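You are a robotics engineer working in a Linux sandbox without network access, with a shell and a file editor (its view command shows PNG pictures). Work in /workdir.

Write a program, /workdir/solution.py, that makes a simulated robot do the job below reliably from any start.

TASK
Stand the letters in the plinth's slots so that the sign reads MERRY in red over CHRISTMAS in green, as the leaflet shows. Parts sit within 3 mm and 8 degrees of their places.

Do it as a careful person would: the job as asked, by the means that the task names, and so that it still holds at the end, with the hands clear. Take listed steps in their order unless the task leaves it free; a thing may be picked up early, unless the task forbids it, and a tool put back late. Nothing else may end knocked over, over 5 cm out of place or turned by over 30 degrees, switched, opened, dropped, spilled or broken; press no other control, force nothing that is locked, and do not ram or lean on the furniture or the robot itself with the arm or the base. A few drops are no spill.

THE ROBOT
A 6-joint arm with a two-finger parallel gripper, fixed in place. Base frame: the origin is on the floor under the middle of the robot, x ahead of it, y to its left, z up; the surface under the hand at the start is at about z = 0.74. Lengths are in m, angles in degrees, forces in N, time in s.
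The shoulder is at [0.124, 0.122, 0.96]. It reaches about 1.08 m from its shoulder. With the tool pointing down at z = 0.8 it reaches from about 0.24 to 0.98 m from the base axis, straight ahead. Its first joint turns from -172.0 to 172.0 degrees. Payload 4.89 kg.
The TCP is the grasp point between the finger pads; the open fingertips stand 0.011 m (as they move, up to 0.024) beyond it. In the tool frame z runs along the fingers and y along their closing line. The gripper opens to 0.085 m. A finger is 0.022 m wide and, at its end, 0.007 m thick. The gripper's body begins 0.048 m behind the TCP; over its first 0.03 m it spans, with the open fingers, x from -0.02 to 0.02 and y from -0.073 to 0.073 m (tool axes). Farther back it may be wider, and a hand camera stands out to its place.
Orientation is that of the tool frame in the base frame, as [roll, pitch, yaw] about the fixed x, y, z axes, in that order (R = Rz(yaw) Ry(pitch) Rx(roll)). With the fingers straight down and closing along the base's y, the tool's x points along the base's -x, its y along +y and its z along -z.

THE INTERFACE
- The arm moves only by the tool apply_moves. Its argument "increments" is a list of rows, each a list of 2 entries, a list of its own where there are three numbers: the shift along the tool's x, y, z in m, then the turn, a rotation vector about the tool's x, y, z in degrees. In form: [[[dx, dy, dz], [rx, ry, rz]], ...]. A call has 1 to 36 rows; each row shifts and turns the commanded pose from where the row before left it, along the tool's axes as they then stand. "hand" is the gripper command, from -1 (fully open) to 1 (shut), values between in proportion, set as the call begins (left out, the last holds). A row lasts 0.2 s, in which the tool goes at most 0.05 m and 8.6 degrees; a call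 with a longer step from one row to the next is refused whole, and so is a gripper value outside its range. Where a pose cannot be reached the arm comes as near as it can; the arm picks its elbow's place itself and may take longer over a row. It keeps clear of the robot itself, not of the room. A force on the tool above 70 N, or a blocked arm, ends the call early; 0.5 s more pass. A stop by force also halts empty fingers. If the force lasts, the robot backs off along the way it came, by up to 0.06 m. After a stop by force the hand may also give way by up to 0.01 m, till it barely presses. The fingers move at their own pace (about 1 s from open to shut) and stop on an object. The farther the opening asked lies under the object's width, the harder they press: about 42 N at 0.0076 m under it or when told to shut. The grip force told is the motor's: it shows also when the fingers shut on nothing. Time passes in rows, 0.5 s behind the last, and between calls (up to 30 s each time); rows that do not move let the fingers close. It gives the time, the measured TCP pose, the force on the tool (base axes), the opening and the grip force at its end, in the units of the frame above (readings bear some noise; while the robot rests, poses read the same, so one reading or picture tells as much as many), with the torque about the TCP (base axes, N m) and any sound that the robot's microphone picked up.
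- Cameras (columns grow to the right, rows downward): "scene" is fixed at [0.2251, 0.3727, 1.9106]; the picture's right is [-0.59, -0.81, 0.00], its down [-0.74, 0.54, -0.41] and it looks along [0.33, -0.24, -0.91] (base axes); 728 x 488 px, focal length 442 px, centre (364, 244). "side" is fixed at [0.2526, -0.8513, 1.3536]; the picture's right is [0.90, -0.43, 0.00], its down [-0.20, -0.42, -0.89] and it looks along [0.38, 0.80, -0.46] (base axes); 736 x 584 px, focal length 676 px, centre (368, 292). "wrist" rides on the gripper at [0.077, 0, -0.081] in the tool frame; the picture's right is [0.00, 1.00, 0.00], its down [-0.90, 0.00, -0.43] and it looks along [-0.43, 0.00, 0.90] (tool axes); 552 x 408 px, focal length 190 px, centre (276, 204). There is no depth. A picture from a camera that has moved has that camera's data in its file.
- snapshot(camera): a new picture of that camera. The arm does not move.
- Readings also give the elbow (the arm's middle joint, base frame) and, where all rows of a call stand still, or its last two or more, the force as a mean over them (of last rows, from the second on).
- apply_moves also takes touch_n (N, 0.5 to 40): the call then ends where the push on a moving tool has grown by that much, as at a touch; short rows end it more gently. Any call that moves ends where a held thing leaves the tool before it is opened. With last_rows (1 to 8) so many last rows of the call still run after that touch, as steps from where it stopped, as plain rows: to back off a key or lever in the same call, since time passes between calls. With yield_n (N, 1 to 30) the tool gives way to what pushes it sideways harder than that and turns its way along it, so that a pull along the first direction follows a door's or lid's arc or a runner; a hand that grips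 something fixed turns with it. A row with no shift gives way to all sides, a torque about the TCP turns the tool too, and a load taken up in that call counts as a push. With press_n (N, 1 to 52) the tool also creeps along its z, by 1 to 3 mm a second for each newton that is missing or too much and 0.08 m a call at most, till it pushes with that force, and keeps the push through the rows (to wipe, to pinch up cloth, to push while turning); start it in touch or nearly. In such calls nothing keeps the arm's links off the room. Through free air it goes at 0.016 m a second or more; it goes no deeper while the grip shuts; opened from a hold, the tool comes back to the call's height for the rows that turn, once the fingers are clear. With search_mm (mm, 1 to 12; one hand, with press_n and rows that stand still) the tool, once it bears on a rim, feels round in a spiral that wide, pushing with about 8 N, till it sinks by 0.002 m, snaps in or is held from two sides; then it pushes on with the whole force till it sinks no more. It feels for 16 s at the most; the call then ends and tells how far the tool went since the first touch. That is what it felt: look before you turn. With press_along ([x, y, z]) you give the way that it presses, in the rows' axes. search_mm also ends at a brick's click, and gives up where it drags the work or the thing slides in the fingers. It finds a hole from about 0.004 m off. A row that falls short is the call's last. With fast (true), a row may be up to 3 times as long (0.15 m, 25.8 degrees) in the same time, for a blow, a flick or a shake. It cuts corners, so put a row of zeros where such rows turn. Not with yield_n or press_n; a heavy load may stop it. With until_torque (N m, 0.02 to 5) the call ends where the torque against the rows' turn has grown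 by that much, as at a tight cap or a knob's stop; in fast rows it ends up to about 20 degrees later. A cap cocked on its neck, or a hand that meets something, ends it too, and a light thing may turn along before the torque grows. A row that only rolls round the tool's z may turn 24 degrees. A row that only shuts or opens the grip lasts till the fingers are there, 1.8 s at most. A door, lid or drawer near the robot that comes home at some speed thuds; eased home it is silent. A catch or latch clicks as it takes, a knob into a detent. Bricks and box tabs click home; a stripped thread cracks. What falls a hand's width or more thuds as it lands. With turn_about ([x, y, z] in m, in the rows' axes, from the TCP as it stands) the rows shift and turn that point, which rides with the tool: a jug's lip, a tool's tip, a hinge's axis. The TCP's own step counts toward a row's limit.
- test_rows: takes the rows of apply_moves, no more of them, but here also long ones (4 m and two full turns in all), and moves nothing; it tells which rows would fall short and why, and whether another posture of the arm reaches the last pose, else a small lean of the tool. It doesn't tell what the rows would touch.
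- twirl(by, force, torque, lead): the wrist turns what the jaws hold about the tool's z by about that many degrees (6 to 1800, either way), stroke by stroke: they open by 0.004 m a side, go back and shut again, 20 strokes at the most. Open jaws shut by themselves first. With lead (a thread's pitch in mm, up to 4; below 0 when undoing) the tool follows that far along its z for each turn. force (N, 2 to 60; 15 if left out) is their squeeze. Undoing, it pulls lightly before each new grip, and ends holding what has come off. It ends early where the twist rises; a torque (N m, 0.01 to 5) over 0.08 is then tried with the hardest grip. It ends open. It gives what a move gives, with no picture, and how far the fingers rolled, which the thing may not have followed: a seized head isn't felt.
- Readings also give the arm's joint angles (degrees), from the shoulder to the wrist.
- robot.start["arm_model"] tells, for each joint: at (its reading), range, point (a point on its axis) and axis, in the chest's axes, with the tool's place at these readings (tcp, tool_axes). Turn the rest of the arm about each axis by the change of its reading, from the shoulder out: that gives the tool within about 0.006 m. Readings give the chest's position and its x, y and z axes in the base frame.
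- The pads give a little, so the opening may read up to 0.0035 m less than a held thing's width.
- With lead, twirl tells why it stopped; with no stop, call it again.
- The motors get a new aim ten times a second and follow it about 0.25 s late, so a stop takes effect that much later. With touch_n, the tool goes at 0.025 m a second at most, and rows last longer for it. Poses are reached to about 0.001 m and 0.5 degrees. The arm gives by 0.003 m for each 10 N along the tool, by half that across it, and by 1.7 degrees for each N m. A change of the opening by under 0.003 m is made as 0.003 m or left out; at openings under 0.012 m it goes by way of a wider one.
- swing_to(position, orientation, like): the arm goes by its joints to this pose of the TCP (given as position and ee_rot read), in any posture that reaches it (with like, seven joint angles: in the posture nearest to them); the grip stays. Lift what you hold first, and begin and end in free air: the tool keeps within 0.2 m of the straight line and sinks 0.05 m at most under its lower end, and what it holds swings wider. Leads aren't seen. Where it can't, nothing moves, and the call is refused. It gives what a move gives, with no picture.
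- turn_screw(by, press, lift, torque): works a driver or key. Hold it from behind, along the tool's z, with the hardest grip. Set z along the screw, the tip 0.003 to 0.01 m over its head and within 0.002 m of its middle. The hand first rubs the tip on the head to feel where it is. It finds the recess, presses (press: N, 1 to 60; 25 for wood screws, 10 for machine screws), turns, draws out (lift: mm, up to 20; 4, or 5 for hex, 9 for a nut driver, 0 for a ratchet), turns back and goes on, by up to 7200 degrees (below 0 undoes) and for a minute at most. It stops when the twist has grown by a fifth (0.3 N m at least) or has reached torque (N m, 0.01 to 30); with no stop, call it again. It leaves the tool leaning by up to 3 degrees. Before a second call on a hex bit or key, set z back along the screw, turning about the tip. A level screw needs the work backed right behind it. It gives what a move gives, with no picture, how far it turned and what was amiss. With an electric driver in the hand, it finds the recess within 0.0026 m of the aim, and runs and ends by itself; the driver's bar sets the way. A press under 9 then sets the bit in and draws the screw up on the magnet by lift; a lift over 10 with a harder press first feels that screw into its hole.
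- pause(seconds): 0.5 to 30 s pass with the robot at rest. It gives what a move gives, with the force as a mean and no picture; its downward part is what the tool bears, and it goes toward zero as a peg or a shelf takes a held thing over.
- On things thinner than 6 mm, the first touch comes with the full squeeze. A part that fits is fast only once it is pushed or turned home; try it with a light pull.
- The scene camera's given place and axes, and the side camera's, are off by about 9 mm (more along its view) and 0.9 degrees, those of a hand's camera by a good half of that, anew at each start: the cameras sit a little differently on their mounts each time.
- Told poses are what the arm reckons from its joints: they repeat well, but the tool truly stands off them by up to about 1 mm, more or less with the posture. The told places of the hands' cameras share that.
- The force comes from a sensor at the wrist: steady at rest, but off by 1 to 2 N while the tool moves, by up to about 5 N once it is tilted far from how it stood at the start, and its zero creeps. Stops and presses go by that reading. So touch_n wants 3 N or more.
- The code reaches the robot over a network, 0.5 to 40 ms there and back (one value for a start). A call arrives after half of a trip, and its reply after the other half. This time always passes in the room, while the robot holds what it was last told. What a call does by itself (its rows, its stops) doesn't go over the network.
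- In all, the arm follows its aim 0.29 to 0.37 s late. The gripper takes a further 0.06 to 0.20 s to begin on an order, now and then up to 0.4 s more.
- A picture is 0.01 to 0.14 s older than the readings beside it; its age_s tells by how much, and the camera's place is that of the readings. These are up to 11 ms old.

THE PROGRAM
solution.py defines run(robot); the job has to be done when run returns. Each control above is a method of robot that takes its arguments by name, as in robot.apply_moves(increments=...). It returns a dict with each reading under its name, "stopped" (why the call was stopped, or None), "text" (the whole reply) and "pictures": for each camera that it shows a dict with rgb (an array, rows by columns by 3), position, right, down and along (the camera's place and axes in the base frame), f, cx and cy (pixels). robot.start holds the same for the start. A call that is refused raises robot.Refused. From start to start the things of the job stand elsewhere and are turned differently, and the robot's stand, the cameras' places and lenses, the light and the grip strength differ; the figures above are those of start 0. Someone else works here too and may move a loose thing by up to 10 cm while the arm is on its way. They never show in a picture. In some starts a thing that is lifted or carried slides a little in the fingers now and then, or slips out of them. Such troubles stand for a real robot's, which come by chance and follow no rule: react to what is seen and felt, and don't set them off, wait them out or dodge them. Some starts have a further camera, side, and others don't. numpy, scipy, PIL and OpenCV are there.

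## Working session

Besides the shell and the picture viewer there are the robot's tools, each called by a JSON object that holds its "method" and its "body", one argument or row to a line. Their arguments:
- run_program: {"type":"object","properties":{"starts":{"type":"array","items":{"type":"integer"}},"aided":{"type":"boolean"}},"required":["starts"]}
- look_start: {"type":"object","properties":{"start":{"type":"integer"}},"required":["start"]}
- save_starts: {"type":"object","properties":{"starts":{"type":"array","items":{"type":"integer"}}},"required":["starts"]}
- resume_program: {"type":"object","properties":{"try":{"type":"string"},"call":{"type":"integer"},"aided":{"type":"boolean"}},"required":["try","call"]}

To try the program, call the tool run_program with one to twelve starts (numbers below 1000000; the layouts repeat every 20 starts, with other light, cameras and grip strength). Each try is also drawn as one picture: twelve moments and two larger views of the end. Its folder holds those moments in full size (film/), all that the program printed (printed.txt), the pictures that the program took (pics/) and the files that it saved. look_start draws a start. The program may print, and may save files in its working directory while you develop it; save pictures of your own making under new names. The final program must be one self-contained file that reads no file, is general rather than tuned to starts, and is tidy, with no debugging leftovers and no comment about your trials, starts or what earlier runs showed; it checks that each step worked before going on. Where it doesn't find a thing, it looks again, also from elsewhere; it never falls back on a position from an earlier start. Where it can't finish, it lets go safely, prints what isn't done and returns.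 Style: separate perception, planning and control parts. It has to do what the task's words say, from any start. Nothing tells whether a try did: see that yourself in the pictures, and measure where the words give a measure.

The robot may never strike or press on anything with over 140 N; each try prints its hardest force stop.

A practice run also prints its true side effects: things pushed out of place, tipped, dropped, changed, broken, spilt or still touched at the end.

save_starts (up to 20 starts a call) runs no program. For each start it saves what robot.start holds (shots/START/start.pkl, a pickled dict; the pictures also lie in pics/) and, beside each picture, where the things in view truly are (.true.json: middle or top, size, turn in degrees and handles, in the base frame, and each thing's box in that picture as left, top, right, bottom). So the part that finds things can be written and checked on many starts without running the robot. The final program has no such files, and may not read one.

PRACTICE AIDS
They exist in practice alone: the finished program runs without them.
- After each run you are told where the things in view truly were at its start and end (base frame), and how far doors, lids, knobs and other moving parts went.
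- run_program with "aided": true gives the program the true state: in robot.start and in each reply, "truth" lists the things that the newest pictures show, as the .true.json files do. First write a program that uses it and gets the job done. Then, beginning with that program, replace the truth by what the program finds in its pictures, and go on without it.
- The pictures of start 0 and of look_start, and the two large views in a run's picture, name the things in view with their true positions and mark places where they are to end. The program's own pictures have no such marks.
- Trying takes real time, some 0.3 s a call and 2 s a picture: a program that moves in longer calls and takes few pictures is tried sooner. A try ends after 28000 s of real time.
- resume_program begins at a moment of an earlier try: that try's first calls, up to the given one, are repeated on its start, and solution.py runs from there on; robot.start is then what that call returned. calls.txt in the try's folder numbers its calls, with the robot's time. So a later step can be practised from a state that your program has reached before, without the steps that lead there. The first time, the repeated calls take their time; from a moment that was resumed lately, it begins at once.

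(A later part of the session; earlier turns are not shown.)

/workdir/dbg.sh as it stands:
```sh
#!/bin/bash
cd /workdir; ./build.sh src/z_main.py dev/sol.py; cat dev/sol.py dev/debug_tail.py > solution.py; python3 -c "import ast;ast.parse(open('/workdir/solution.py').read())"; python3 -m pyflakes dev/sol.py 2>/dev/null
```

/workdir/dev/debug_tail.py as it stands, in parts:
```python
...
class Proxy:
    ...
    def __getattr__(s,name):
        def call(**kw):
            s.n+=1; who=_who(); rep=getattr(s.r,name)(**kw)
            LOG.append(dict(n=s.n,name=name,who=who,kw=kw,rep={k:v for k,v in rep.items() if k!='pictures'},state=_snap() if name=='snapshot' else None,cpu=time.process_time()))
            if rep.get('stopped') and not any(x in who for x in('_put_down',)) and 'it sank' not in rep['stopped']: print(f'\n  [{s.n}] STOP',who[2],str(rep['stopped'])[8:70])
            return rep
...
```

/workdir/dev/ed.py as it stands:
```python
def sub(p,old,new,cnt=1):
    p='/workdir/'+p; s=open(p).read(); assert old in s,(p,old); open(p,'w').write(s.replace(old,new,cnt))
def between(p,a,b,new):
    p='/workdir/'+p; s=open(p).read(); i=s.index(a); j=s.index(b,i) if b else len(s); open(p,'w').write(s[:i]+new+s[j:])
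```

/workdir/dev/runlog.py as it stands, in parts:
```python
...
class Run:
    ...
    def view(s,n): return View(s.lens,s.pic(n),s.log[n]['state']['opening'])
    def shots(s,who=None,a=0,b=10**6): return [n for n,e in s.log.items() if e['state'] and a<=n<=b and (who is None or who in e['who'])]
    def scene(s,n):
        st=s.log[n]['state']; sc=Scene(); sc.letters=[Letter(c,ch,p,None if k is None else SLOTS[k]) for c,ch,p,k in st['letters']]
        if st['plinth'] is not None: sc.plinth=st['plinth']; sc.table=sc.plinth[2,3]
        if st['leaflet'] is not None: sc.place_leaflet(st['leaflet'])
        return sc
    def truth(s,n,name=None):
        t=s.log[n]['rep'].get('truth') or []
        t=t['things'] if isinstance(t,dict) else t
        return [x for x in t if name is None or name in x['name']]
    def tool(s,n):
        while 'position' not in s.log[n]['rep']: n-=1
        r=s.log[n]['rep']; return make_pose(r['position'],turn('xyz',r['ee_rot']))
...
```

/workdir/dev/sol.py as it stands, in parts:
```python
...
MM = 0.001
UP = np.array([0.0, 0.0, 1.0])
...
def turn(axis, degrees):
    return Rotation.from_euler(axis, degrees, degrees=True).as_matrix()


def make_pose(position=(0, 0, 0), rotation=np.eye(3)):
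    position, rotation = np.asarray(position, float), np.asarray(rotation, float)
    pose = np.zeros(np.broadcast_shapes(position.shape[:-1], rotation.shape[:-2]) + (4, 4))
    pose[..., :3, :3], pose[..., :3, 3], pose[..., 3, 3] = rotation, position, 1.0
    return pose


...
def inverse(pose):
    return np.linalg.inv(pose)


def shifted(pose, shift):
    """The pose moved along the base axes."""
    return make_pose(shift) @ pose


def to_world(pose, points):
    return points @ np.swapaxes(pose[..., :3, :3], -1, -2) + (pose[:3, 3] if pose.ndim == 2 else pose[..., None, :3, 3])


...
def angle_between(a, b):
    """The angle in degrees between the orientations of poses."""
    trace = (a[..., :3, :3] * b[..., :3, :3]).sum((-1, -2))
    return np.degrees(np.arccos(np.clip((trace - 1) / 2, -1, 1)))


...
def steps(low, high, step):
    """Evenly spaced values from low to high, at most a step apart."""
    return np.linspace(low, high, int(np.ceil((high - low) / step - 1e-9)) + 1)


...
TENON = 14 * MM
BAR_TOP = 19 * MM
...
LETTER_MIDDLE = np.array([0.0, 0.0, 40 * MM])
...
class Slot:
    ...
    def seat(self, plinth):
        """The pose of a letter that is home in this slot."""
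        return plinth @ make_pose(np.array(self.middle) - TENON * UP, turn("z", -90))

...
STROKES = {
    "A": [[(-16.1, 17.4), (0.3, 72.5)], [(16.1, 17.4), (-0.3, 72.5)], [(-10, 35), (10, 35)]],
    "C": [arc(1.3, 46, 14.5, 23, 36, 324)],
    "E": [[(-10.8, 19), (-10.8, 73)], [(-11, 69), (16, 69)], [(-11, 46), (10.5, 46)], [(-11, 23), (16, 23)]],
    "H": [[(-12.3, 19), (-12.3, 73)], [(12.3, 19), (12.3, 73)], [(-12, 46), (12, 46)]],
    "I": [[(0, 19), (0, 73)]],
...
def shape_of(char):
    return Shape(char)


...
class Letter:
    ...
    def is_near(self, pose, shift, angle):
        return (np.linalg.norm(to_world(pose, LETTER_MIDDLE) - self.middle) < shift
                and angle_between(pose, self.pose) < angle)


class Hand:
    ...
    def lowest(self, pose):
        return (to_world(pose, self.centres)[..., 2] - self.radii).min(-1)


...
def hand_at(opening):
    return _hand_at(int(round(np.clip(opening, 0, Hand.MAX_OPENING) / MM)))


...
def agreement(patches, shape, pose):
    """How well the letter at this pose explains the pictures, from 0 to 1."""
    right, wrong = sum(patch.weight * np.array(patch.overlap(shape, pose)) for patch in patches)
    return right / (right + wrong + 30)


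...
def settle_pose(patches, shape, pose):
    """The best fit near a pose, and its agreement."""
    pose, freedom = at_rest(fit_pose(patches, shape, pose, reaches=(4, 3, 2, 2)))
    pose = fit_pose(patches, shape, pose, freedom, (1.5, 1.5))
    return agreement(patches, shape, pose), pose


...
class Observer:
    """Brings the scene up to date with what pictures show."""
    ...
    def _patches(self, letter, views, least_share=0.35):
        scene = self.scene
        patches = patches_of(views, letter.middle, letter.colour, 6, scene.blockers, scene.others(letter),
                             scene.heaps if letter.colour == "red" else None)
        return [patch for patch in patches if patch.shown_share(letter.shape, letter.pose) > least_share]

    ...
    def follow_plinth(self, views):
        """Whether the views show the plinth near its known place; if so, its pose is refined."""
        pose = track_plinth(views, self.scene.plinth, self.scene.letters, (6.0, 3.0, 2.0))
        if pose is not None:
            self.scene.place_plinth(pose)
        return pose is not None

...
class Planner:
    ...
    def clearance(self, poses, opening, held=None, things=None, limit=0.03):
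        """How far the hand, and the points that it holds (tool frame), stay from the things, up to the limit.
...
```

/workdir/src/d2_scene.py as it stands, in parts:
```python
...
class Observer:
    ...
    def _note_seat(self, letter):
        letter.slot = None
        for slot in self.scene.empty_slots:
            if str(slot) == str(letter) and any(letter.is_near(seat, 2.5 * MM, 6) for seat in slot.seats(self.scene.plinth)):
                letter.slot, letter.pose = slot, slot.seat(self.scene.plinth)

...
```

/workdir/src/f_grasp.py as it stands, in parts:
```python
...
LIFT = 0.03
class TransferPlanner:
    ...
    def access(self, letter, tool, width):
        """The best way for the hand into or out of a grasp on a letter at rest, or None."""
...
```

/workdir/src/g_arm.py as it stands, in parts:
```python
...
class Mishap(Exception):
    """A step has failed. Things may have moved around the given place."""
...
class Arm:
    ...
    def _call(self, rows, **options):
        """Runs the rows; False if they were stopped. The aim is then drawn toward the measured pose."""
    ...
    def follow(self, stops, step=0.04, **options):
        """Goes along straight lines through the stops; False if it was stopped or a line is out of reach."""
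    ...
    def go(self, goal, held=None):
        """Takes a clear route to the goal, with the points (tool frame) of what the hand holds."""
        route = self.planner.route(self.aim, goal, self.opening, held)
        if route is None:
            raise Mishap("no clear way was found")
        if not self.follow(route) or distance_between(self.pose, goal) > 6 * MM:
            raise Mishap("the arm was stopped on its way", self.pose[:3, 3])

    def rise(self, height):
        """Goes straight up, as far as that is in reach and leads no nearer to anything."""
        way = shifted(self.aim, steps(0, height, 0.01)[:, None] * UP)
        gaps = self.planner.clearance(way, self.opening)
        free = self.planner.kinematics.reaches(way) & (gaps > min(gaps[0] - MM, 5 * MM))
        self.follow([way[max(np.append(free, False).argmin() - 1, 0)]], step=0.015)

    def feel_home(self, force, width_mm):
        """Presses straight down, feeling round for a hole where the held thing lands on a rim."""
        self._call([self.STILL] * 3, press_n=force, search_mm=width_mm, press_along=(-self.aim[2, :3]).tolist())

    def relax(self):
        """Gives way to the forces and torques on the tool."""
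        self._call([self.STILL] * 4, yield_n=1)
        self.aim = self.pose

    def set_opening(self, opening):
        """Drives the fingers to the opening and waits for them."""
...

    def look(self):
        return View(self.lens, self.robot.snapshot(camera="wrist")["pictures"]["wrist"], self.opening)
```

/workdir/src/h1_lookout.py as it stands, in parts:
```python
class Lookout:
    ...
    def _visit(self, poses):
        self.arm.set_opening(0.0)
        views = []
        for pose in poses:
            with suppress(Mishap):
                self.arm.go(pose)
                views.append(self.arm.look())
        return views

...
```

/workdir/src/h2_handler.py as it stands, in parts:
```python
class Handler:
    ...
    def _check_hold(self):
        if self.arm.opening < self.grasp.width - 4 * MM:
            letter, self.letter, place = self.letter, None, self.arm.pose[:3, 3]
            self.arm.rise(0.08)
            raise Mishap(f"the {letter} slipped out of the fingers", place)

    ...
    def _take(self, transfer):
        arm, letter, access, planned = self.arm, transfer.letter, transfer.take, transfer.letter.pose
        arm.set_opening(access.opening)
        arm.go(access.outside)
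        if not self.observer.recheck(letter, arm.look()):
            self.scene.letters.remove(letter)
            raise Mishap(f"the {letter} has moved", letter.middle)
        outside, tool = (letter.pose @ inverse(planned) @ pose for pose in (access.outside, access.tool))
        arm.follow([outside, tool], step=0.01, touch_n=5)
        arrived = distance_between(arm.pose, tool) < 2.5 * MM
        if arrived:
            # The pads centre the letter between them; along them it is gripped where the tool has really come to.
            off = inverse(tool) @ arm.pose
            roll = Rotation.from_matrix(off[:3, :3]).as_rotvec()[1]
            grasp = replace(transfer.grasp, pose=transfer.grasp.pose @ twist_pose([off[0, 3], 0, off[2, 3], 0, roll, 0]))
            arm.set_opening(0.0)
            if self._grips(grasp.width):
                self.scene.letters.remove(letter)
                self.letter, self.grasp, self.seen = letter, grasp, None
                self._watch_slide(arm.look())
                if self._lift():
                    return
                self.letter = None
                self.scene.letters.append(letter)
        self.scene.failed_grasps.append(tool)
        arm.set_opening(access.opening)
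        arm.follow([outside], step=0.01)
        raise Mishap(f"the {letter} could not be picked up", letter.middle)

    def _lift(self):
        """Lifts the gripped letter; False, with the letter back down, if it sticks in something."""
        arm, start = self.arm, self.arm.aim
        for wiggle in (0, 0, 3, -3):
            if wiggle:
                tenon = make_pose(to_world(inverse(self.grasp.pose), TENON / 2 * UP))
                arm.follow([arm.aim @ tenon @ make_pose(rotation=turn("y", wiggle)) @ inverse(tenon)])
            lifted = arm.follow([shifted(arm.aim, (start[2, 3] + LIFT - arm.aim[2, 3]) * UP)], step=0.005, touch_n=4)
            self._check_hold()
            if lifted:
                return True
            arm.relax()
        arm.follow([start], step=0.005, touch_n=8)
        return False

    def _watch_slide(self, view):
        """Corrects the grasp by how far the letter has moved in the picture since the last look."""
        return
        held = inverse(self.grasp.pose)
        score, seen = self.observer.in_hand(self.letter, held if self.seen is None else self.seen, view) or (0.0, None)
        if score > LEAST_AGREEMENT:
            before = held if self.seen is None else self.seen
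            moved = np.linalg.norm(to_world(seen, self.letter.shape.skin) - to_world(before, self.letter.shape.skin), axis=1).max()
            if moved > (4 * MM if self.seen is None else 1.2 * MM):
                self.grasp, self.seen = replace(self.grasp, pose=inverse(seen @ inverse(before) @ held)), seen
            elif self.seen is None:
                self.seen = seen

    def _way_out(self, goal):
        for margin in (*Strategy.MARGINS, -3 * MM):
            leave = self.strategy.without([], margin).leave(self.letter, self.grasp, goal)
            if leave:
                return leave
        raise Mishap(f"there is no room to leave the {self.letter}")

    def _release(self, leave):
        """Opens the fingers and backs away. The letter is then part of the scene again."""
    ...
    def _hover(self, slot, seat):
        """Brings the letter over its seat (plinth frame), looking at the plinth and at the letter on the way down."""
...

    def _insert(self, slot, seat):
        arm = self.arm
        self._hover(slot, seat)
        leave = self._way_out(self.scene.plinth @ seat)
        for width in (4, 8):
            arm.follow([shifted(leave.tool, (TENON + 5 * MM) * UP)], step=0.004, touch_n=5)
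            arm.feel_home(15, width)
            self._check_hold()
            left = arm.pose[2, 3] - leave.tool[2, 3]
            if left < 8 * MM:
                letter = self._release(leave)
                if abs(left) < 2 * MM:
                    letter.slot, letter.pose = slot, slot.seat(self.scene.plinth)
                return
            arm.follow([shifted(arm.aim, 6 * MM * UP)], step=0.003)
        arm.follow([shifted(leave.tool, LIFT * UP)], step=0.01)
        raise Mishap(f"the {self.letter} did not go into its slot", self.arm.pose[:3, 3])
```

```bash
cd /workdir; cat src/f_grasp.py
```

```text
# ======================================================================================
# Planning: grasps and transfers
# ======================================================================================

# Pairs of opposite edges by which a letter can be pinched, in mm: the x and z of the middle between them,
# their distance and their length.
BAR_PINCH = (0, 16.5, 40, 5)
END_PINCH = (0, 36.5, 73, 16)
PINCHES = {
    "E": [(0.6, 69, 30.8, 8)],
    "H": [(0, 48, 32.6, 50)],
    "I": [(0, 48, 8, 50)],
    "M": [(0, 48, 38, 50)],
    "R": [(0.2, 57, 31.5, 8)],
    "T": [(0, 42, 8, 40), (0, 69, 35, 8)],
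    "Y": [(0, 31, 8, 22)],
}


@dataclass
class Grasp:
    pose: np.ndarray  # of the tool, in the letter's frame
    width: float
    by_faces: bool
    cost: float


def covered(surface, rotation, fingertip):
    """Those points of a surface that lie under the pad, as offsets across it and back from its tip."""
    under = ((surface - fingertip) @ rotation)[:, ::2] * [1, -1]
    return under[(np.abs(under[:, 0]) < Hand.PAD_HALF - 0.5 * MM) & (under[:, 1] > 0.5 * MM) & (under[:, 1] < Hand.PAD_LENGTH)]


def tool_pose(rotation, fingertip, width):
    return make_pose(fingertip - hand_at(width).tip * rotation[:, 2], rotation)


def face_grasps(shape):
    flat = grid(steps(-20 * MM, 20 * MM, 2 * MM), steps(0, LETTER_HEIGHT, 2 * MM))
    face = on_layers(flat[shape.flat_distance(flat, shape.solid_field) < -0.5 * MM], (0.0,))
    for lean in range(-135, 136, 15):
        rotation = turn("y", lean) @ TOOL_DOWN
        for tip in grid(steps(-0.018, 0.018, 0.006), [0], steps(0.017, 0.059, 0.007)):
            under = covered(face, rotation, tip)
            if len(under) >= 16:
                spread = np.linalg.norm(under - under.mean(0), axis=1).mean()
                off_middle = np.linalg.norm(under.mean(0) - [0, 0.018])
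                cost = 120 * max(0.011 - spread, 0) + max(1 - len(under) / 60, 0) + 30 * off_middle
                yield Grasp(tool_pose(rotation, tip, THICKNESS), THICKNESS, True, cost + 12 * abs(tip[2] - 0.038))


def edge_grasps(char):
    for pinch in [BAR_PINCH] + PINCHES.get(char, []) + [END_PINCH] * (char != "Y"):
        x, z, width, length = np.array(pinch) * MM
        frame = make_pose((x, 0, z), turn("y", 90 * (pinch is END_PINCH)))
        edge = grid([0], steps(-5.5 * MM, 5.5 * MM, MM), steps((MM - length) / 2, (length - MM) / 2, MM))
        stations = steps(-length / 2 + 0.012, length / 2 - 0.012, 0.013) if length > 0.03 else [0.0]
        for lean in range(-180, 180, 15):
            rotation = turn("x", lean) @ turn("z", 90) @ TOOL_DOWN
            # The fingertip's leading corner goes just short of the far face, or else well beyond the edge.
            across, ahead = rotation[:, 0], rotation[:, 2]
            through = np.sign(ahead[1] + 1e-9)
            corner = Hand.PAD_HALF * across * np.sign(across[1] * through) * (abs(across[1]) > 0.01)
            tips = [np.array([0, 3.8 * MM * through, along]) - corner for along in np.arange(-12, 13, 3) * MM]
            tips += [0.012 * ahead, 0.006 * ahead]
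            for station, options in itertools.product(stations, (tips[:-2], tips[-2:-1], tips[-1:])):
                tip = max(options, key=lambda t: len(covered(edge, rotation, t + station * UP))) + station * UP
                area = len(covered(edge, rotation, tip))
                if area >= 22:
                    cost = 1 + (pinch is END_PINCH) + 0.8 * max(1 - area / 100, 0) + 0.3 * (width < 0.01)
                    yield Grasp(frame @ tool_pose(rotation, tip, width), width, False, cost)


@lru_cache(None)
def grasps_of(char):
    """The ways to grip the letter in which only the pads touch it, each with the camera on either side."""
    shape, grasps = shape_of(char), []
    for grasp in [*face_grasps(shape), *edge_grasps(char)]:
        hand = hand_at(grasp.width + 2 * MM)
        for pose in (grasp.pose, grasp.pose @ ABOUT_FACE):
            gaps = shape.distance(to_world(pose, hand.centres)) - hand.radii
            if (gaps > np.where(hand.is_pad, 0, 1.5 * MM)).all():
                grasps.append(replace(grasp, pose=pose))
    return grasps


@dataclass
class Access:
    """How the open hand gets to a grasp, or away from it."""
    tool: np.ndarray
    outside: np.ndarray
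    opening: float
    cost: float


@dataclass
class Transfer:
    letter: Letter
    grasp: Grasp
    take: Access
    leave: Access
    slot: Slot = None

    @property
    def goal(self):
        """The pose in which the letter is to be left."""
        return self.leave.tool @ inverse(self.grasp.pose)


LIFT = 0.03


class TransferPlanner:
    """Chooses how to grip a letter and where to put it, so that the hand keeps a margin from the given things."""

    def __init__(self, planner, things, margin):
        self.planner, self.scene, self.kinematics = planner, planner.scene, planner.kinematics
        self.things, self.margin = things, margin

    def _clearance(self, tools, opening):
        return self.planner.clearance(tools, opening, things=self.things)

    def _strain(self, tools):
        """A cost for tool poses that lean or are near the joints' limits; infinite if they can't be held."""
        slack = np.minimum(self.kinematics.slack(tools), self.kinematics.slack(shifted(tools, LIFT * UP)))
        lean = np.degrees(np.arccos(np.clip(-tools[:, 2, 2], -1, 1)))
        return np.where((slack > 2) & (lean < 76), (lean / 45) ** 2 + lean / 45 + np.maximum(1 - slack / 15, 0), np.inf)

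    def access(self, letter, tool, width):
        """The best way for the hand into or out of a grasp on a letter at rest, or None."""
        underside = max(to_world(letter.pose, letter.shape.skin)[:, 2].min(), self.scene.table)
        gripping = self._clearance(tool, width)
        if gripping < self.margin or hand_at(width).lowest(tool) < underside + 1.2 * MM:
            return None
        best = None
        for spare, extra in ((0.018, 0.0), (0.011, 0.2), (0.028, 0.3), (0.007, 0.5)):
            opening = min(width + spare, Hand.MAX_OPENING)
            for back in (unit(UP - tool[:3, 2]), -tool[:3, 2], UP):
                if best is not None and best.cost < extra + 0.2:
                    return best
                way = shifted(tool, steps(0, 0.132, 0.006)[:, None] * back)
                own = self.planner.clearance(way, opening, things=[letter])
                out = (own > 0.01) & (hand_at(opening).lowest(way) > self.scene.table + 0.085)
                way = way[:out.argmax() + 1 if out.any() else None]
                if own.min() > min(0.3 * spare, 4 * MM) and self.kinematics.reaches(way, 2.0).all():
                    gap = min(self._clearance(way, opening).min(), gripping)
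                    cost = extra + 3 * max(1 - gap / 0.012, 0) ** 2
                    if gap >= self.margin and (best is None or cost < best.cost):
                        best = Access(tool, way[-1], opening, cost)
        return best

    def _rises_freely(self, pose, shape, grasp):
        """Whether the gripped letter can go straight up from this pose, or come straight down to it."""
        way = shifted(pose, steps(0, LIFT, 0.006)[:, None] * UP)
        letters = [thing for thing in self.things if isinstance(thing, Letter)]
        gaps = gaps_to(letters, to_world(way, shape.skin), 0.0, 0.01).min(1)
        return (gaps.min() >= min(max(gaps[0], 0) - MM, self.margin)
                and self._clearance(way @ grasp.pose, grasp.width).min() >= self.margin)

    def leave(self, letter, grasp, goal):
        """The way out of the grasp once the letter has been lowered to the goal, or None."""
        if not self._rises_freely(goal, letter.shape, grasp):
            return None
        return self.access(replace(letter, pose=goal), goal @ grasp.pose, grasp.width)

    def _best(self, letter, gripped, goals, grasps, slot=None):
        """The cheapest transfer to one of the goals (pose, cost) of a letter that has this pose once gripped."""
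        poses, widths = np.array([grasp.pose for grasp in grasps]), np.array([grasp.width for grasp in grasps])
        costs = np.array([grasp.cost for grasp in grasps]) + self._strain(gripped @ poses)
        for failed in self.scene.failed_grasps:
            tools = gripped @ poses
            costs += 3 * np.exp(-(distance_between(tools, failed) / 0.015) ** 2 - (angle_between(tools, failed) / 25) ** 2)
        for width in np.unique(widths):
            same = np.flatnonzero((widths == width) & np.isfinite(costs))
            costs[same[self._clearance(gripped @ poses[same], width) < self.margin]] = np.inf
        usable = np.flatnonzero(np.isfinite(costs))
        if not len(usable) or not goals:
            return None
        # The camera sees most when it is on the side where the row is still empty.
        totals = np.array([costs[usable] + self._strain(goal @ poses[usable]) + cost
                           + 0.4 * (slot is not None) * ((goal @ poses[usable])[:, 1, 0] > 0) for goal, cost in goals])
        takes, best, least, tries = {}, None, np.inf, 0
        for j, i in zip(*np.unravel_index(np.argsort(totals, axis=None), totals.shape)):
            grasp, goal = grasps[usable[i]], goals[j][0]
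            if totals[j, i] >= least - 0.15 or tries > 400:
                break
            if i not in takes:
                takes[i] = (self._rises_freely(gripped, letter.shape, grasp)
                            and self.access(letter, gripped @ grasp.pose, grasp.width))
            if takes[i] and totals[j, i] + takes[i].cost < least - 0.15:
                tries += 1
                leave = self.leave(letter, grasp, goal)
                if leave and totals[j, i] + takes[i].cost + 0.5 * leave.cost < least:
                    best = Transfer(letter, grasp, takes[i], leave, slot)
                    least = totals[j, i] + takes[i].cost + 0.5 * leave.cost
        return best

    def into_slot(self, letter, slot):
        seat = slot.seat(self.scene.plinth)
        letters = [thing for thing in self.things if isinstance(thing, Letter)]
        if gaps_to(letters, to_world(seat, letter.shape.skin), 0.0, 0.01).min() < 2 * MM:
            return None
        goals = [(pose, 0.0) for pose in slot.seats(self.scene.plinth)]
        grasps = [grasp for grasp in grasps_of(letter.char) if grasp.by_faces and grasp.cost < 1.6]
        return self._best(letter, letter.pose, goals, grasps, slot)

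    def free_spots(self, count=3):
        """Places on the bare table, within easy reach, that have most room around them."""
        spots = grid(steps(0.34, 0.62, 0.02), steps(-0.45, 0.7, 0.02), [self.scene.table])
        spots = spots[self.scene.clutter.room(spots) > 0.06]
        room = gaps_to(self.things, spots + 0.02 * UP, 0.0, 0.12)
        reach = np.linalg.norm((spots - self.kinematics.base)[:, :2], axis=1)
        worth = room - 0.3 * np.maximum(np.abs(reach - 0.47) - 0.08, 0) - 0.01 * np.abs(spots[:, 1] - self.scene.plinth[1, 3])
        chosen = []
        while len(chosen) < count and (room > 0.06).any():
            chosen.append(spots[np.where(room > 0.06, worth, -1).argmax()])
            room = room * (np.linalg.norm(spots - chosen[-1], axis=1) > 0.1)
        return chosen

    def table_goals(self, letter, rests):
        """Poses on free spots, with costs that favour those in which the hand can next lean toward the letter's top."""
        goals = []
        for (k, spot), rest, yaw in itertools.product(enumerate(self.free_spots()), rests, range(0, 360, 30)):
            rotation = turn("z", yaw) @ rest
            place = spot - rotation @ LETTER_MIDDLE * [1, 1, 0] - (letter.shape.skin @ rotation[2]).min() * UP
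            goal = make_pose(place, rotation)
            leaning = twist_pose(np.r_[spot + 0.04 * UP, np.cross(UP, rotation[:, 2]) * np.pi / 4])
            slack = self.kinematics.slack(leaning @ make_pose(rotation=turn("z", [[0], [180]]) @ TOOL_DOWN)).max()
            cost = 0.3 * k + 4 * max(1 - slack / 25, 0) + 1 - rotation[2, 2]
            goals.append((goal, cost + 0.1 * angle_between(letter.pose, goal) / 90))
        return goals

    def stand_up(self, letter):
        return self._best(letter, letter.pose, self.table_goals(letter, letter.shape.rests[:1]), grasps_of(letter.char))

    def lay_down(self, letter):
        rests = [rest for rest in letter.shape.rests[1:] if rest[2, 2] > -0.5]
        return self._best(letter, letter.pose, self.table_goals(letter, rests), grasps_of(letter.char))

    def coax_out(self, letter):
        """A transfer in which the pads meet the faces askew, and turn the loose letter as they close."""
        if abs(letter.pose[2, 1]) > 0.3 or letter.corners[:, 2].min() > self.scene.table + 3 * MM:
            return None
        grasps = [grasp for grasp in grasps_of(letter.char) if grasp.by_faces]
        goals = self.table_goals(letter, [rest for rest in letter.shape.rests if rest[2, 2] > -0.5 and not rest[2, 1] ** 2 > 0.5])
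        pivot, along = letter.middle + 0.01 * UP, unit(np.cross(letter.pose[:3, 1], UP))
        for twist, tilt in sorted(grid((-24, -12, 0, 12, 24), (-14, -7, 0, 7, 14)), key=lambda a: np.hypot(a[0], 2 * a[1]))[1:]:
            skew = twist_pose(np.r_[0, 0, 0, np.radians(twist * UP + tilt * along)])
            transfer = self._best(letter, make_pose(pivot) @ skew @ make_pose(-pivot) @ letter.pose, goals, grasps)
            if transfer:
                return transfer
        return None

    def set_down(self, letter, grasp):
        """A pose on a free spot in which the held letter can be left, or None."""
        goals = self.table_goals(letter, letter.shape.rests)
        costs = self._strain(np.reshape([goal for goal, _ in goals], (-1, 4, 4)) @ grasp.pose) + [cost for _, cost in goals]
        order = np.argsort(costs)[:np.isfinite(costs).sum()]
        return next((goals[k][0] for k in order if self.leave(letter, grasp, goals[k][0])), None)


class Strategy:
    """Decides which letter to move next, and where to."""

    MARGINS = (3 * MM, 0.5 * MM)

    def __init__(self, planner):
        self.planner, self.scene = planner, planner.scene

    def without(self, letters, margin=MARGINS[0]):
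        """A planner for the scene as it would be without these letters or other things."""
        things = [thing for thing in self.scene.things if all(thing is not letter for letter in letters)]
        return TransferPlanner(self.planner, things, margin)

    def candidates(self, slot):
        """The loose letters that belong in the slot."""
        return [letter for letter in self.scene.letters
                if letter.slot is None and (letter.colour, letter.char) == (slot.colour, slot.char)]

    def choose(self, slot):
        """Of the letters that belong in the slot, the one that is easiest to put there."""
        def trouble(letter):
            transfer = self.without([letter]).into_slot(letter, slot)
            return transfer.take.cost if transfer else 4

        letters = self.candidates(slot)
        return min(letters, key=trouble) if len(letters) > 1 else next(iter(letters), None)

    def _step(self, letter, slot, absent, margin):
        """The transfer that brings the letter nearest to its slot, or just out of the way if there is no slot."""
        planner = self.without([letter, *absent], margin)
        direct = slot and planner.into_slot(letter, slot)
        if direct or (letter.staged and letter.tilt < 5):
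            return direct or None
        return planner.stand_up(letter) or (None if letter.staged and 60 < letter.tilt < 125 else planner.lay_down(letter))

    def next_transfer(self, letter, slot, spared=()):
        """A transfer of the letter or, if others are in the way, of one of them; None if there is no way."""
        for margin in self.MARGINS:
            transfer = self._step(letter, slot, [], margin)
            if transfer:
                return transfer
            places = [letter.middle] + ([slot.seat(self.scene.plinth)[:3, 3]] if slot else [])
            apart = {other: np.linalg.norm(other.middle - places, axis=1).min() for other in self.scene.others(letter)
                     if other.slot is None and (other.colour, other.char) not in SPARES and other not in spared}
            near = sorted((other for other in apart if apart[other] < 0.17), key=apart.get)
            if near and len(spared) < 2 and self._step(letter, slot, near, margin):
                for count in range(1, len(near) + 1):
                    if self._step(letter, slot, near[:count], margin):
                        transfer = self.next_transfer(near[count - 1], None, (*spared, letter))
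                        break
            transfer = transfer or self.without([letter], margin).coax_out(letter)
            if transfer:
                return transfer
        return (self._step(letter, slot, [], -3 * MM) or self.without([letter], -3 * MM).coax_out(letter)
                or self._step(letter, slot, [self.scene.clutter], 0.0))

    def would_be_shut_in(self):
        """The loose letters that are much harder to take once the letters before them stand in the plinth."""
        placed, gone, found = [], [], []
        for slot in self.scene.empty_slots:
            letter = next((letter for letter in self.candidates(slot) if letter not in gone), None)
            if letter is None:
                continue
            gone.append(letter)
            if not letter.staged and gaps_to(placed, letter.middle, 0.0, 0.2) < 0.17:
                free, crowded = self.without(gone), self.without(gone)
                crowded.things = crowded.things + placed
                now, later = (planner.stand_up(letter) or planner.lay_down(letter) for planner in (free, crowded))
                if now and (later is None or later.take.cost + later.grasp.cost > now.take.cost + now.grasp.cost + 1.2):
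                    found.append(letter)
            placed.append(replace(letter, pose=slot.seat(self.scene.plinth)))
        return found
```

```bash
cd /workdir; cat src/e_plan.py; cat dev/t11.py dev/t13.py; ls runs | tail -12
```

```text
# ======================================================================================
# Planning: reach, clearance, routes and viewpoints
# ======================================================================================


class Kinematics:
    """Closed-form inverse kinematics of the elbow-up posture, sized from the arm model."""

    JOINTS = [0, 1, 3, 4, 5, 6]

    def __init__(self, start):
        model = start["arm_model"]
        point = np.array(model["point"])[self.JOINTS] + start["chest position"]
        axis = np.array(model["axis"])[self.JOINTS]
        tcp = np.array(model["tcp"]) + start["chest position"]

        def apart(a, b, along):
            return np.linalg.norm(np.cross(a - b, along))

        self.base = np.array([point[0, 0], point[0, 1], point[1, 2]])
        self.upper = apart(point[2], point[1], axis[1])
        self.fore = apart(point[3], point[2], axis[1])
        self.hand = abs((tcp - point[4]) @ axis[5])
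        centre = tcp - self.hand * axis[5]
        self.offset = (centre - self.base) @ axis[1]
        self.wrist = apart(centre, point[3], axis[1])
        self.limits = np.array(model["range"])[self.JOINTS]
        self.limits[2, 0] = 10.0
        self.limits[4] = [25.0, 155.0]

    def solve(self, poses):
        """Joint angles in degrees for poses of shape (..., 4, 4); NaN where out of reach."""
        x, z = poses[..., :3, 0], poses[..., :3, 2]
        centre = poses[..., :3, 3] - self.hand * z - self.base
        with np.errstate(invalid="ignore"):
            q1 = np.arctan2(centre[..., 1], centre[..., 0]) - np.arcsin(
                self.offset / np.hypot(centre[..., 0], centre[..., 1]))
            out = np.stack([np.cos(q1), np.sin(q1), 0 * q1], -1)
            q5 = np.arccos(dot(z, np.cross(UP, out)))
            pitch = np.arctan2(-dot(z, out), -z[..., 2])
            link = np.cos(pitch)[..., None] * out - np.sin(pitch)[..., None] * UP
            q6 = np.arctan2(-dot(x, np.cross(z, link)), -dot(x, link))
            joint = centre - self.wrist * link
            r, h = dot(joint, out), joint[..., 2]
            q3 = np.arccos((r * r + h * h - self.upper ** 2 - self.fore ** 2) / (2 * self.upper * self.fore))
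        q2 = np.arctan2(r, h) - np.arctan2(self.fore * np.sin(q3), self.upper + self.fore * np.cos(q3))
        return np.degrees(np.stack([q1, q2, q3, q2 + q3 - pitch, q5, q6], -1))

    def slack(self, poses):
        """The degrees of room to the nearest joint limit at each pose; below zero where out of reach."""
        q = self.solve(poses)
        return np.nan_to_num(np.minimum(q - self.limits[:, 0], self.limits[:, 1] - q).min(-1), nan=-90.0)

    def reaches(self, poses, slack=3.0):
        return self.slack(poses) > slack

    def wrist_balls(self, poses):
        """The middles of balls of radius WRIST_RADIUS that cover the wrist and the forearm's end."""
        q = np.radians(np.nan_to_num(self.solve(poses)))[..., None, :]
        out = np.cos(q[..., 0]) * [1, 0, 0] + np.sin(q[..., 0]) * [0, 1, 0]
        side = np.cross(UP, out)
        bend, pitch = q[..., 1] + q[..., 2], q[..., 1] + q[..., 2] - q[..., 3]
        link = np.cos(pitch) * out - np.sin(pitch) * UP
        forearm = np.sin(bend) * out + np.cos(bend) * UP
        z = poses[..., :3, 2]
        centre = poses[..., :3, 3] - self.hand * z
        joint = centre - self.wrist * link
        end = joint - (self.offset - 0.007) * side
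        return np.stack([centre, centre - 0.02 * z, (centre + joint) / 2, joint, joint - 0.02 * link,
                         (joint + end) / 2, end, end - 0.07 * forearm, end - 0.14 * forearm], -2)


WRIST_RADIUS = 0.052


class Planner:
    """Finds poses and routes that are in reach and clear of what the scene holds."""

    def __init__(self, kinematics, scene):
        self.kinematics, self.scene = kinematics, scene

    def clearance(self, poses, opening, held=None, things=None, limit=0.03):
        """How far the hand, and the points that it holds (tool frame), stay from the things, up to the limit.

        The things are those of the scene and the table, unless others are given.
        """
        hand = hand_at(opening)
        centres, radii = hand.centres, hand.radii
        if held is not None:
            centres, radii = np.vstack([centres, held]), np.r_[radii, np.zeros(len(held))]
        wrist = self.kinematics.wrist_balls(poses)
        points = np.concatenate([to_world(poses, centres), wrist], -2)
        radii = np.r_[radii, np.full(wrist.shape[-2], WRIST_RADIUS)]
        gaps = gaps_to(self.scene.things if things is None else things, points, radii, limit)
        if things is None:
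            gaps = np.minimum(gaps, points[..., 2] - radii - self.scene.table)
        return gaps.min(-1)

    def line(self, start, goal, step=0.012, step_angle=4.0):
        """Poses along a straight line, turning the way that the wrist allows; None if out of reach."""
        def split(pose):
            z = pose[:3, 2]
            lean = unit(np.cross(-UP, z)) * np.arccos(np.clip(-z[2], -1, 1))
            return lean, heading(Rotation.from_rotvec(-lean).as_matrix() @ pose[:3, :3] @ TOOL_DOWN)

        (lean0, yaw0), (lean1, yaw1) = split(start), split(goal)
        short = (yaw1 - yaw0 + 180) % 360 - 180
        for yaw in (short, short - np.copysign(360, short)):
            turning = abs(yaw) + np.degrees(np.linalg.norm(lean1 - lean0))
            count = int(np.ceil(max(distance_between(start, goal) / step, turning / step_angle, 1)))
            t = np.linspace(0, 1, count + 1)[:, None]
            rotations = Rotation.from_rotvec(lean0 + t * (lean1 - lean0)).as_matrix() @ turn("z", yaw0 + t * yaw)
            poses = make_pose(start[:3, 3] + t * (goal[:3, 3] - start[:3, 3]), rotations @ TOOL_DOWN)
            slack = np.where(t[:, 0] < 0.5, 0.0, 1.5)
            if (self.kinematics.reaches(poses, slack).all()
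                    and np.abs(np.diff(self.kinematics.solve(poses), axis=0)).max() < 40):
                return poses
        return None

    def _raised(self, pose, height, upright):
        """A pose above this one, drawn in toward the robot as far as reach demands."""
        rotation = turn("z", heading(pose[:3, :3] @ TOOL_DOWN)) @ TOOL_DOWN if upright else pose[:3, :3]
        inward = unit((self.kinematics.base - pose[:3, 3]) * [1, 1, 0])
        place = pose[:3, 3] + max(height - pose[2, 3], 0) * UP
        options = make_pose(place + steps(0, 0.3, 0.02)[:, None] * inward, rotation)
        return options[self.kinematics.reaches(options, 6.0).argmax()]

    def _detours(self, start, goal):
        yield []
        heights = self.scene.table + np.array([0.13, 0.17, 0.21, 0.25])
        for upright, height in itertools.product((False, True), heights):
            up, over = self._raised(start, height, upright), self._raised(goal, height, upright)
            yield from ([up], [over], [up, over])
        front = self.scene.front_lane
        for upright, height in itertools.product((False, True), heights[1:]):
            up, over = self._raised(start, height, upright), self._raised(goal, height, upright)
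            up_front, over_front = (shifted(p, (min(front - p[0, 3], 0), 0, 0)) for p in (up, over))
            yield from ([up, up_front, over_front, over], [up_front, over_front])
        random = np.random.default_rng(0)
        for _ in range(150):
            ends = [self._raised(p, random.choice(heights), random.random() < 0.3) for p in (start, goal)]
            yield [shifted(p, random.normal(0, 0.05, 3) * [1, 1, 0.5]) @ make_pose(rotation=turn("z", random.normal(0, 40)))
                   for p in ends]

    def route(self, start, goal, opening, held=None):
        """Waypoints from start to goal, or None. Only near its ends may a route pass closer than its margin."""
        ends = self.clearance(np.stack([start, goal]), opening, held)
        for margin, widening in ((0.018, 0.15), (0.012, 0.03)):
            for via in self._detours(start, goal):
                stops = [start, *via, goal]
                legs = [self.line(a, b) for a, b in zip(stops, stops[1:])]
                if any(leg is None for leg in legs):
                    continue
                poses = np.concatenate(legs)
                needed = [gap - 2 * MM + widening * distance_between(poses, end) for gap, end in zip(ends, (start, goal))]
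                needed = np.minimum(np.minimum(*needed), margin)
                if all((self.clearance(poses[k::4], opening, held) >= needed[k::4]).all()
                       for k in range(min(4, len(poses)))):
                    return stops[1:]
        return None

    def usable(self, poses, opening, margin):
        """Those of the poses that are well in reach and clear of things."""
        poses = poses[self.kinematics.reaches(poses, 8.0)]
        free = [self.clearance(poses[i:i + 300], opening) >= margin for i in range(0, len(poses), 300)]
        return poses[np.concatenate(free)] if free else poses

    def sight(self, lens, poses, targets, opening, border, blocked=True):
        """For each tool pose and target: whether the camera shows it, and the vector from it to the camera."""
        cameras = poses @ lens.mount
        local = to_world(inverse(cameras), targets)
        room = cv2.distanceTransform(np.pad(lens.past_hand(opening), 1), cv2.DIST_L2, 3)[1:-1, 1:-1]
        seen = (local[..., 2] > 0.03) & (sample(room, lens.pixels(local)) * local[..., 2] / lens.f > border)
        for camera, row in zip(cameras, seen) if blocked else ():
            for box in self.scene.blockers:
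                row &= ~box.hides(camera[:3, 3], targets)
        return seen, cameras[:, None, :3, 3] - targets

    def survey(self, lens, targets, count, start, known=()):
        """Up to count tool poses that show the targets from above and from all sides, in a short tour."""
        low, high = targets.min(0) - 0.16, targets.max(0) + 0.16
        pitch = np.clip(np.sqrt(np.prod((high - low)[:2]) / 130), 0.04, 0.1)
        places = grid(steps(max(low[0], 0.36), high[0], pitch), steps(low[1], high[1], pitch), [self.scene.table + 0.21])
        rotations = np.array([turn("z", yaw) @ TOOL_DOWN @ turn("y", tilt)
                              for yaw in range(-135, 181, 45) for tilt in (-25, 0, 20)])
        poses = self.usable(make_pose(places[:, None], rotations).reshape(-1, 4, 4), 0.0, 0.025)
        poses = np.concatenate([np.reshape(known, (-1, 4, 4)), poses])
        seen, rays = self.sight(lens, poses, targets, 0.0, 0.02)
        distance = np.linalg.norm(rays, axis=-1)
        steep = rays[..., 2] / distance
        sector = np.where(steep > 0.93, 6, (np.arctan2(rays[..., 1], rays[..., 0]) / np.pi * 3 % 6).astype(int) % 6)
        worth = seen * (steep > 0.45) * np.minimum(1, 0.27 / distance) ** 2
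        covered, index, chosen = np.zeros((len(targets), 7)), np.arange(len(targets)), []
        for k in range(min(len(known) + count, len(poses))):
            need = 1 / (0.5 + covered.sum(1))
            best = k if k < len(known) else (np.maximum(worth - covered[index, sector], 0) @ need).argmax()
            covered[index, sector[best]] = np.maximum(covered[index, sector[best]], worth[best])
            if best >= len(known) and best not in chosen:
                chosen.append(best)
        return self.tour(poses[chosen], start)

    def close_views(self, lens, letter, count, start):
        """Up to count tool poses that show the letter's faces from near by and from different sides."""
        places = letter.middle * [1, 1, 0] + grid(*[np.arange(-0.2, 0.21, 0.04)] * 2,
                                                  self.scene.table + np.array([0.125, 0.16, 0.2]))
        rotations = np.array([turn("z", yaw) @ TOOL_DOWN @ turn("y", tilt)
                              for yaw in range(-150, 181, 30) for tilt in (-45, -25, 0, 25)])
        poses = make_pose(places[:, None], rotations).reshape(-1, 4, 4)
        poses = poses[self.kinematics.reaches(poses, 8.0)]
        seen, rays = self.sight(lens, poses, letter.corners, 0.0, 0.012, blocked=False)
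        poses, rays = poses[seen.all(1)], rays[seen.all(1)].mean(1)
        distance, rays = np.linalg.norm(rays, axis=1), unit(rays)
        worth = (0.25 + np.abs(rays @ letter.pose[:3, 1]) ** 2) * np.minimum(0.17 / distance, 1) ** 1.5 * (rays[:, 2] > 0.4)
        things = [thing for thing in self.scene.things if thing is not letter]
        chosen = [start]
        for _ in range(count):
            order = np.argsort(-worth / (1 + self.effort(chosen[-1], poses) / 60))
            for part in np.array_split(order, len(order) // 60 + 1):
                lines = letter.middle + rays[part, None] * steps(0.025, 0.15, 0.01)[:, None]
                good = (self.clearance(poses[part], 0.0) > 0.02) & (gaps_to(things, lines, 0.0, 0.02).min(1) > 0.012)
                if good.any():
                    best = part[good.argmax()]
                    chosen.append(poses[best])
                    worth *= 1 - 0.9 * ramp(rays @ rays[best], 0.5, 0.95)
                    break
        return chosen[1:]

    def effort(self, start, poses):
        """Roughly the rows that it takes to get to each pose."""
        roll = np.abs(self.kinematics.solve(poses)[..., 5] - self.kinematics.solve(start)[..., 5])
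        return np.maximum(distance_between(poses, start) / 0.045, np.nan_to_num(roll, nan=180.0) / 8)

    def tour(self, poses, start):
        left, order = list(poses), [start]
        while left:
            order.append(left.pop(self.effort(order[-1], np.array(left)).argmin()))
        return order[1:]


from runlog import *
def tl(R,n,c,ch,near):
    t=R.truth(n,f'{c} letter {ch.lower()}'); t=[x for x in t if np.linalg.norm(np.array(x['centre'])-near)<0.04]
    return t[0] if t else None
for name in sys.argv[1:]:
  R=Run(name); out=''; flag=False; print(name)
  for n in R.shots()+[None]:
    e=R.log[n] if n else None; h=e['state']['held'] if n else None
    if n is None or (h and e['who'][1]=='_take'):
        if flag: print(out)
        if n is None: break
        out=f'{n} {h[0][0]}{h[1]} w{h[3]*1000:.0f}'; flag=False
    if not h: continue
    c,ch,g,w,seen=h; tool=R.tool(n); P=tool@inverse(g); mid=to_world(P,np.array([0,0,0.0365])); t=tl(R,n,c,ch,mid)
    if t is None: out+=' | none'; continue
    d=(np.array(t['centre'])-mid)@tool[:3,:3]*1000; dt=t['tilt']-np.degrees(np.arccos(np.clip(P[2,2],-1,1)))
    out+=f" | {d.round(1)} tilt {dt:.0f}"; flag|=np.abs(d).max()>1.9 or abs(dt)>2.5
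from runlog import *
import glob
W=[]
for d in sorted(glob.glob('/workdir/runs/010_*')):
    R=Run(os.path.basename(d)); ns=R.shots('check_sign'); ns=[n for n in ns if n<ns[0]+24 and '_views_of' in R.log[n]['who']]
    V=[R.view(n) for n in ns]; sc=R.scene(ns[-1]); O=Observer(sc); O.follow_plinth(V); out=[]
    for L in sc.letters:
        if not L.slot: continue
        P=O._patches(L,V); a0=agreement(P,L.shape,L.pose); s,pose=settle_pose(P,L.shape,L.pose); dd=np.linalg.norm(to_world(pose,L.shape.core)-to_world(L.pose,L.shape.core),axis=1)*1000
        out.append(f'{L.char}{len(P)} {a0:.2f}/{s:.2f} {dd.mean():.1f}/{dd.max():.1f} {angle_between(pose,L.pose):.0f}')
    print(d[-6:],' | '.join(out))
    for n,e in R.log.items():
        if '_lift' in e['who'] and R.log[n-1]['name']=='snapshot': W.append(e['rep']['ft_force'][2]-R.log[n-2]['rep'].get('mean force',R.log[n-2]['rep']['ft_force'])[2])
print(np.round(np.sort(W),1))
007_start7
007_start8
007_start9
008_start0
008_start14
009_start0
010_start1
010_start2
010_start3
010_start4
010_start5
010_start6
```

```bash
cd /workdir/dev; export OMP_NUM_THREADS=1 OPENBLAS_NUM_THREADS=1; cat > t15.py <<'EOF'
from runlog import *
import glob
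cut=float(sys.argv[1])
for ch in STROKES:
    s=shape_of(ch); k=s.paint_edges[0][:,2]>BAR_TOP+cut*MM; s.paint_edges=(s.paint_edges[0][k],s.paint_edges[1][k])
A=[];B=[]
for d in sorted(glob.glob('/workdir/runs/010_*')):
    R=Run(os.path.basename(d)); ns=R.shots('check_sign'); ns=[n for n in ns if n<ns[0]+24 and '_views_of' in R.log[n]['who']]
    V=[R.view(n) for n in ns]; sc=R.scene(ns[-1]); O=Observer(sc); O.follow_plinth(V); out=[]
    for L in sc.letters:
        if not L.slot: continue
        P=O._patches(L,V); a0=agreement(P,L.shape,L.pose); s,pose=settle_pose(P,L.shape,L.pose)
        dd=(to_world(pose,LETTER_MIDDLE)-L.middle)*1000
        A.append([*dd,angle_between(pose,L.pose),a0,s-a0])
    # loose letters after inspection
    ns=R.shots('inspect')
    for a,b in zip(ns,ns[1:]):
        if b-a>3: continue
        sc=R.scene(b); O=Observer(sc); V=[R.view(a),R.view(b)]
        nxt=[n for n in R.shots() if n>b][:1]
        if not nxt: continue
        T=R.truth(b,'letter')
        for L0,L in zip(sc.letters,R.scene(nxt[0]).letters):
            if L0.slot or str(L0)!=str(L) or np.abs(L0.pose-L.pose).max()<1e-9: continue
            P=O._patches(L0,V)
            if len(P)<2: continue
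            s,pose=settle_pose(P,L.shape,L0.pose); mid=to_world(pose,np.array([0,0,0.0365]))
            t=[x for x in T if np.linalg.norm(np.array(x['centre'])-mid)<0.01]
            if t: B.append((mid-t[0]['centre'])*1000)
A=np.array(A);B=np.array(B); print(cut,'seated mean',A.mean(0).round(2),'sd',A.std(0).round(2),'max',np.abs(A).max(0).round(2),'min a0',A[:,4].min().round(2)); print('loose',len(B),B.mean(0).round(2),B.std(0).round(2),np.abs(B).max(0).round(2))
EOF
(python t15.py -1 & python t15.py 2.5; wait; python t15.py 6 ) 2>&1
```

```text
-1.0 seated mean [-0.05 -0.05  0.68  0.7   0.93  0.  ] sd [0.26 0.28 0.54 1.1  0.03 0.01] max [0.57 0.71 2.71 6.91 0.98 0.02] min a0 0.78
loose 95 [ 0.55 -0.05  0.25] [0.79 0.87 0.57] [2.18 1.85 2.52]
2.5 seated mean [-0.04 -0.05  0.58  0.82  0.93  0.  ] sd [0.26 0.29 0.62 1.3  0.03 0.01] max [0.55 0.67 2.72 7.77 0.98 0.02] min a0 0.78
loose 95 [ 0.52 -0.04  0.19] [0.85 0.86 0.64] [2.75 1.93 3.04]
6.0 seated mean [-0.04 -0.06  0.59  0.8   0.93  0.  ] sd [0.26 0.29 0.6  1.21 0.03 0.01] max [0.54 0.66 2.63 7.4  0.98 0.02] min a0 0.78
loose 95 [ 0.52 -0.04  0.21] [0.83 0.86 0.65] [2.45 1.98 3.24]
```

```bash
cd /workdir; export OMP_NUM_THREADS=1 OPENBLAS_NUM_THREADS=1; cat > dev/e1.py <<'EOF'
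from ed import *
sub('src/f_grasp.py','''                out = (own > 0.01) & (hand_at(opening).lowest(way) > self.scene.table + 0.085)
''','''                out = (own > 0.01) & (hand_at(opening).lowest(way) > self.scene.table + 0.085)
                out &= self.planner.clearance(way, 0.0, things=[letter]) > 0.008
''')
sub('src/f_grasp.py','steps(0, 0.132, 0.006)','steps(0, 0.144, 0.006)')
sub('src/d2_scene.py','letter.is_near(seat, 2.5 * MM, 6)','letter.is_near(seat, 3.5 * MM, 10)')
between('src/g_arm.py','    def feel_home(','    def relax(','''    def press_down(self, force, **options):
        self._call([self.STILL] * 5, press_n=force, press_along=(-self.aim[2, :3]).tolist(), **options)

''')
sub('src/g_arm.py','''    def look(self):''','''    def prepare(self, opening):
        """Sets the opening of the empty hand, after rising from anything that the fingers would brush."""
        for _ in range(3):
            if min(self.planner.clearance(self.aim, width) for width in np.linspace(self.opening, opening, 4)) < 4 * MM:
                self.rise(0.02)
        self.set_opening(opening)

    def look(self):''')
sub('src/h1_lookout.py','self.arm.set_opening(0.0)','self.arm.prepare(0.0)')
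sub('src/h2_handler.py','''        arm.set_opening(access.opening)
        arm.go(access.outside)''','''        arm.prepare(access.opening)
        arm.go(access.outside)''')
between('src/h2_handler.py','    def _lift(','    def _watch_slide(','''    def _lift(self, unloaded):
        """Lifts the gripped letter; False, with the letter back down, if it sticks in something."""
        arm, start = self.arm, self.arm.aim
        for pull, wiggle in ((5, 0), (7, 0), (7, 3), (7, -6)):
            if wiggle:
                tenon = make_pose(to_world(inverse(self.grasp.pose), TENON / 2 * UP))
                arm.follow([arm.aim @ tenon @ make_pose(rotation=turn("y", wiggle)) @ inverse(tenon)])
            lifted = arm.follow([shifted(arm.aim, (start[2, 3] + LIFT - arm.aim[2, 3]) * UP)], step=0.005, touch_n=pull)
            self._check_hold()
            if lifted and unloaded - arm.upward_force < 4:
                return True
            if lifted:
                break
            arm.relax()
        arm.follow([start], step=0.005, touch_n=25)
        return False

''')
sub('src/h2_handler.py','''            arm.set_opening(0.0)
            if self._grips''','''            unloaded = arm.upward_force
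            arm.set_opening(0.0)
            if self._grips''')
sub('src/h2_handler.py','if self._lift():','if self._lift(unloaded):')
s=open('/workdir/src/h2_handler.py').read()
s=s[:s.index('    def _insert(')]+'''    def _push_home(self, tool, search_mm):
        """Lowers the hand to the tool pose, feeling for the slot if the letter lands on the rim; gives the height left."""
        arm = self.arm
        arm.follow([shifted(tool, (TENON + 4 * MM) * UP)], step=0.004, touch_n=5)
        arm.follow([shifted(tool, -7 * MM * UP)], step=0.002, touch_n=12)
        self._check_hold()
        if arm.pose[2, 3] - tool[2, 3] > TENON - 4 * MM:
            arm.press_down(12, search_mm=search_mm)
        if 2 * MM < arm.pose[2, 3] - tool[2, 3] < TENON - 4 * MM:
            arm.press_down(18, yield_n=2)
        self._check_hold()
        return arm.pose[2, 3] - tool[2, 3]

    def _insert(self, slot, seat):
        arm = self.arm
        self._hover(slot, seat)
        leave = self._way_out(self.scene.plinth @ seat)
        for search_mm in (4, 8):
            left = self._push_home(leave.tool, search_mm)
            if left < 8 * MM:
                letter = self._release(leave)
                if abs(left) < 2 * MM:
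                    letter.slot, letter.pose = slot, slot.seat(self.scene.plinth)
                return
            arm.follow([shifted(arm.aim, 6 * MM * UP)], step=0.003)
        arm.follow([shifted(leave.tool, LIFT * UP)], step=0.01)
        raise Mishap(f"the {self.letter} did not go into its slot", self.arm.pose[:3, 3])
'''
open('/workdir/src/h2_handler.py','w').write(s)
sub('dev/debug_tail.py',"and 'it sank' not in rep['stopped']:","and not ('_push_home' in who and 'follow' in who):")
EOF
cd dev && python e1.py && cd .. && ./dbg.sh && cat dev/t8.py | head -30; grep -n "feel_home" src/*; python - <<'EOF'
import sys; sys.path.insert(0,'/workdir/dev')
from runlog import *
R=Run('010_start1'); n=[n for n,e in R.log.items() if 'set_opening' in e['who']][5]; print(R.log[n]['rep'].keys()); print(R.log[n]['rep']['text'][:600])
EOF
```

```text
dict_keys(['stopped', 'text', 'time_s', 'position', 'ee_rot', 'ft_force', 'mean force', 'moment', 'gripper_width', 'gripper_force', 'joint angles', 'elbow', "joints allow a turn about the tool's z of", 'chest position', 'chest axes', 'truth'])
time_s: 181.1
position: [0.6748, 0.2455, 0.9113]
ee_rot: [179.8, 0.3, -90.0]
ft_force: [-0.5, -0.8, -0.5]
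mean force: [-0.17, -0.66, -0.38]
moment: [0.11, -0.09, -0.02]
gripper_width: 0.0
gripper_force: 21.9
joint angles: [10.0, 28.2, 0.0, 89.2, 117.3, 89.7, -80.0]
elbow: [0.2571, 0.042, 1.3341]
joints allow a turn about the tool's z of: [250.0, -90.0]
chest position: [0.0, 0.0001, 0.96]
chest axes: [[1.0, 0.0, 0.0], [0.0, 1.0, 0.0], [0.0, 0.0, 1.0]]
```

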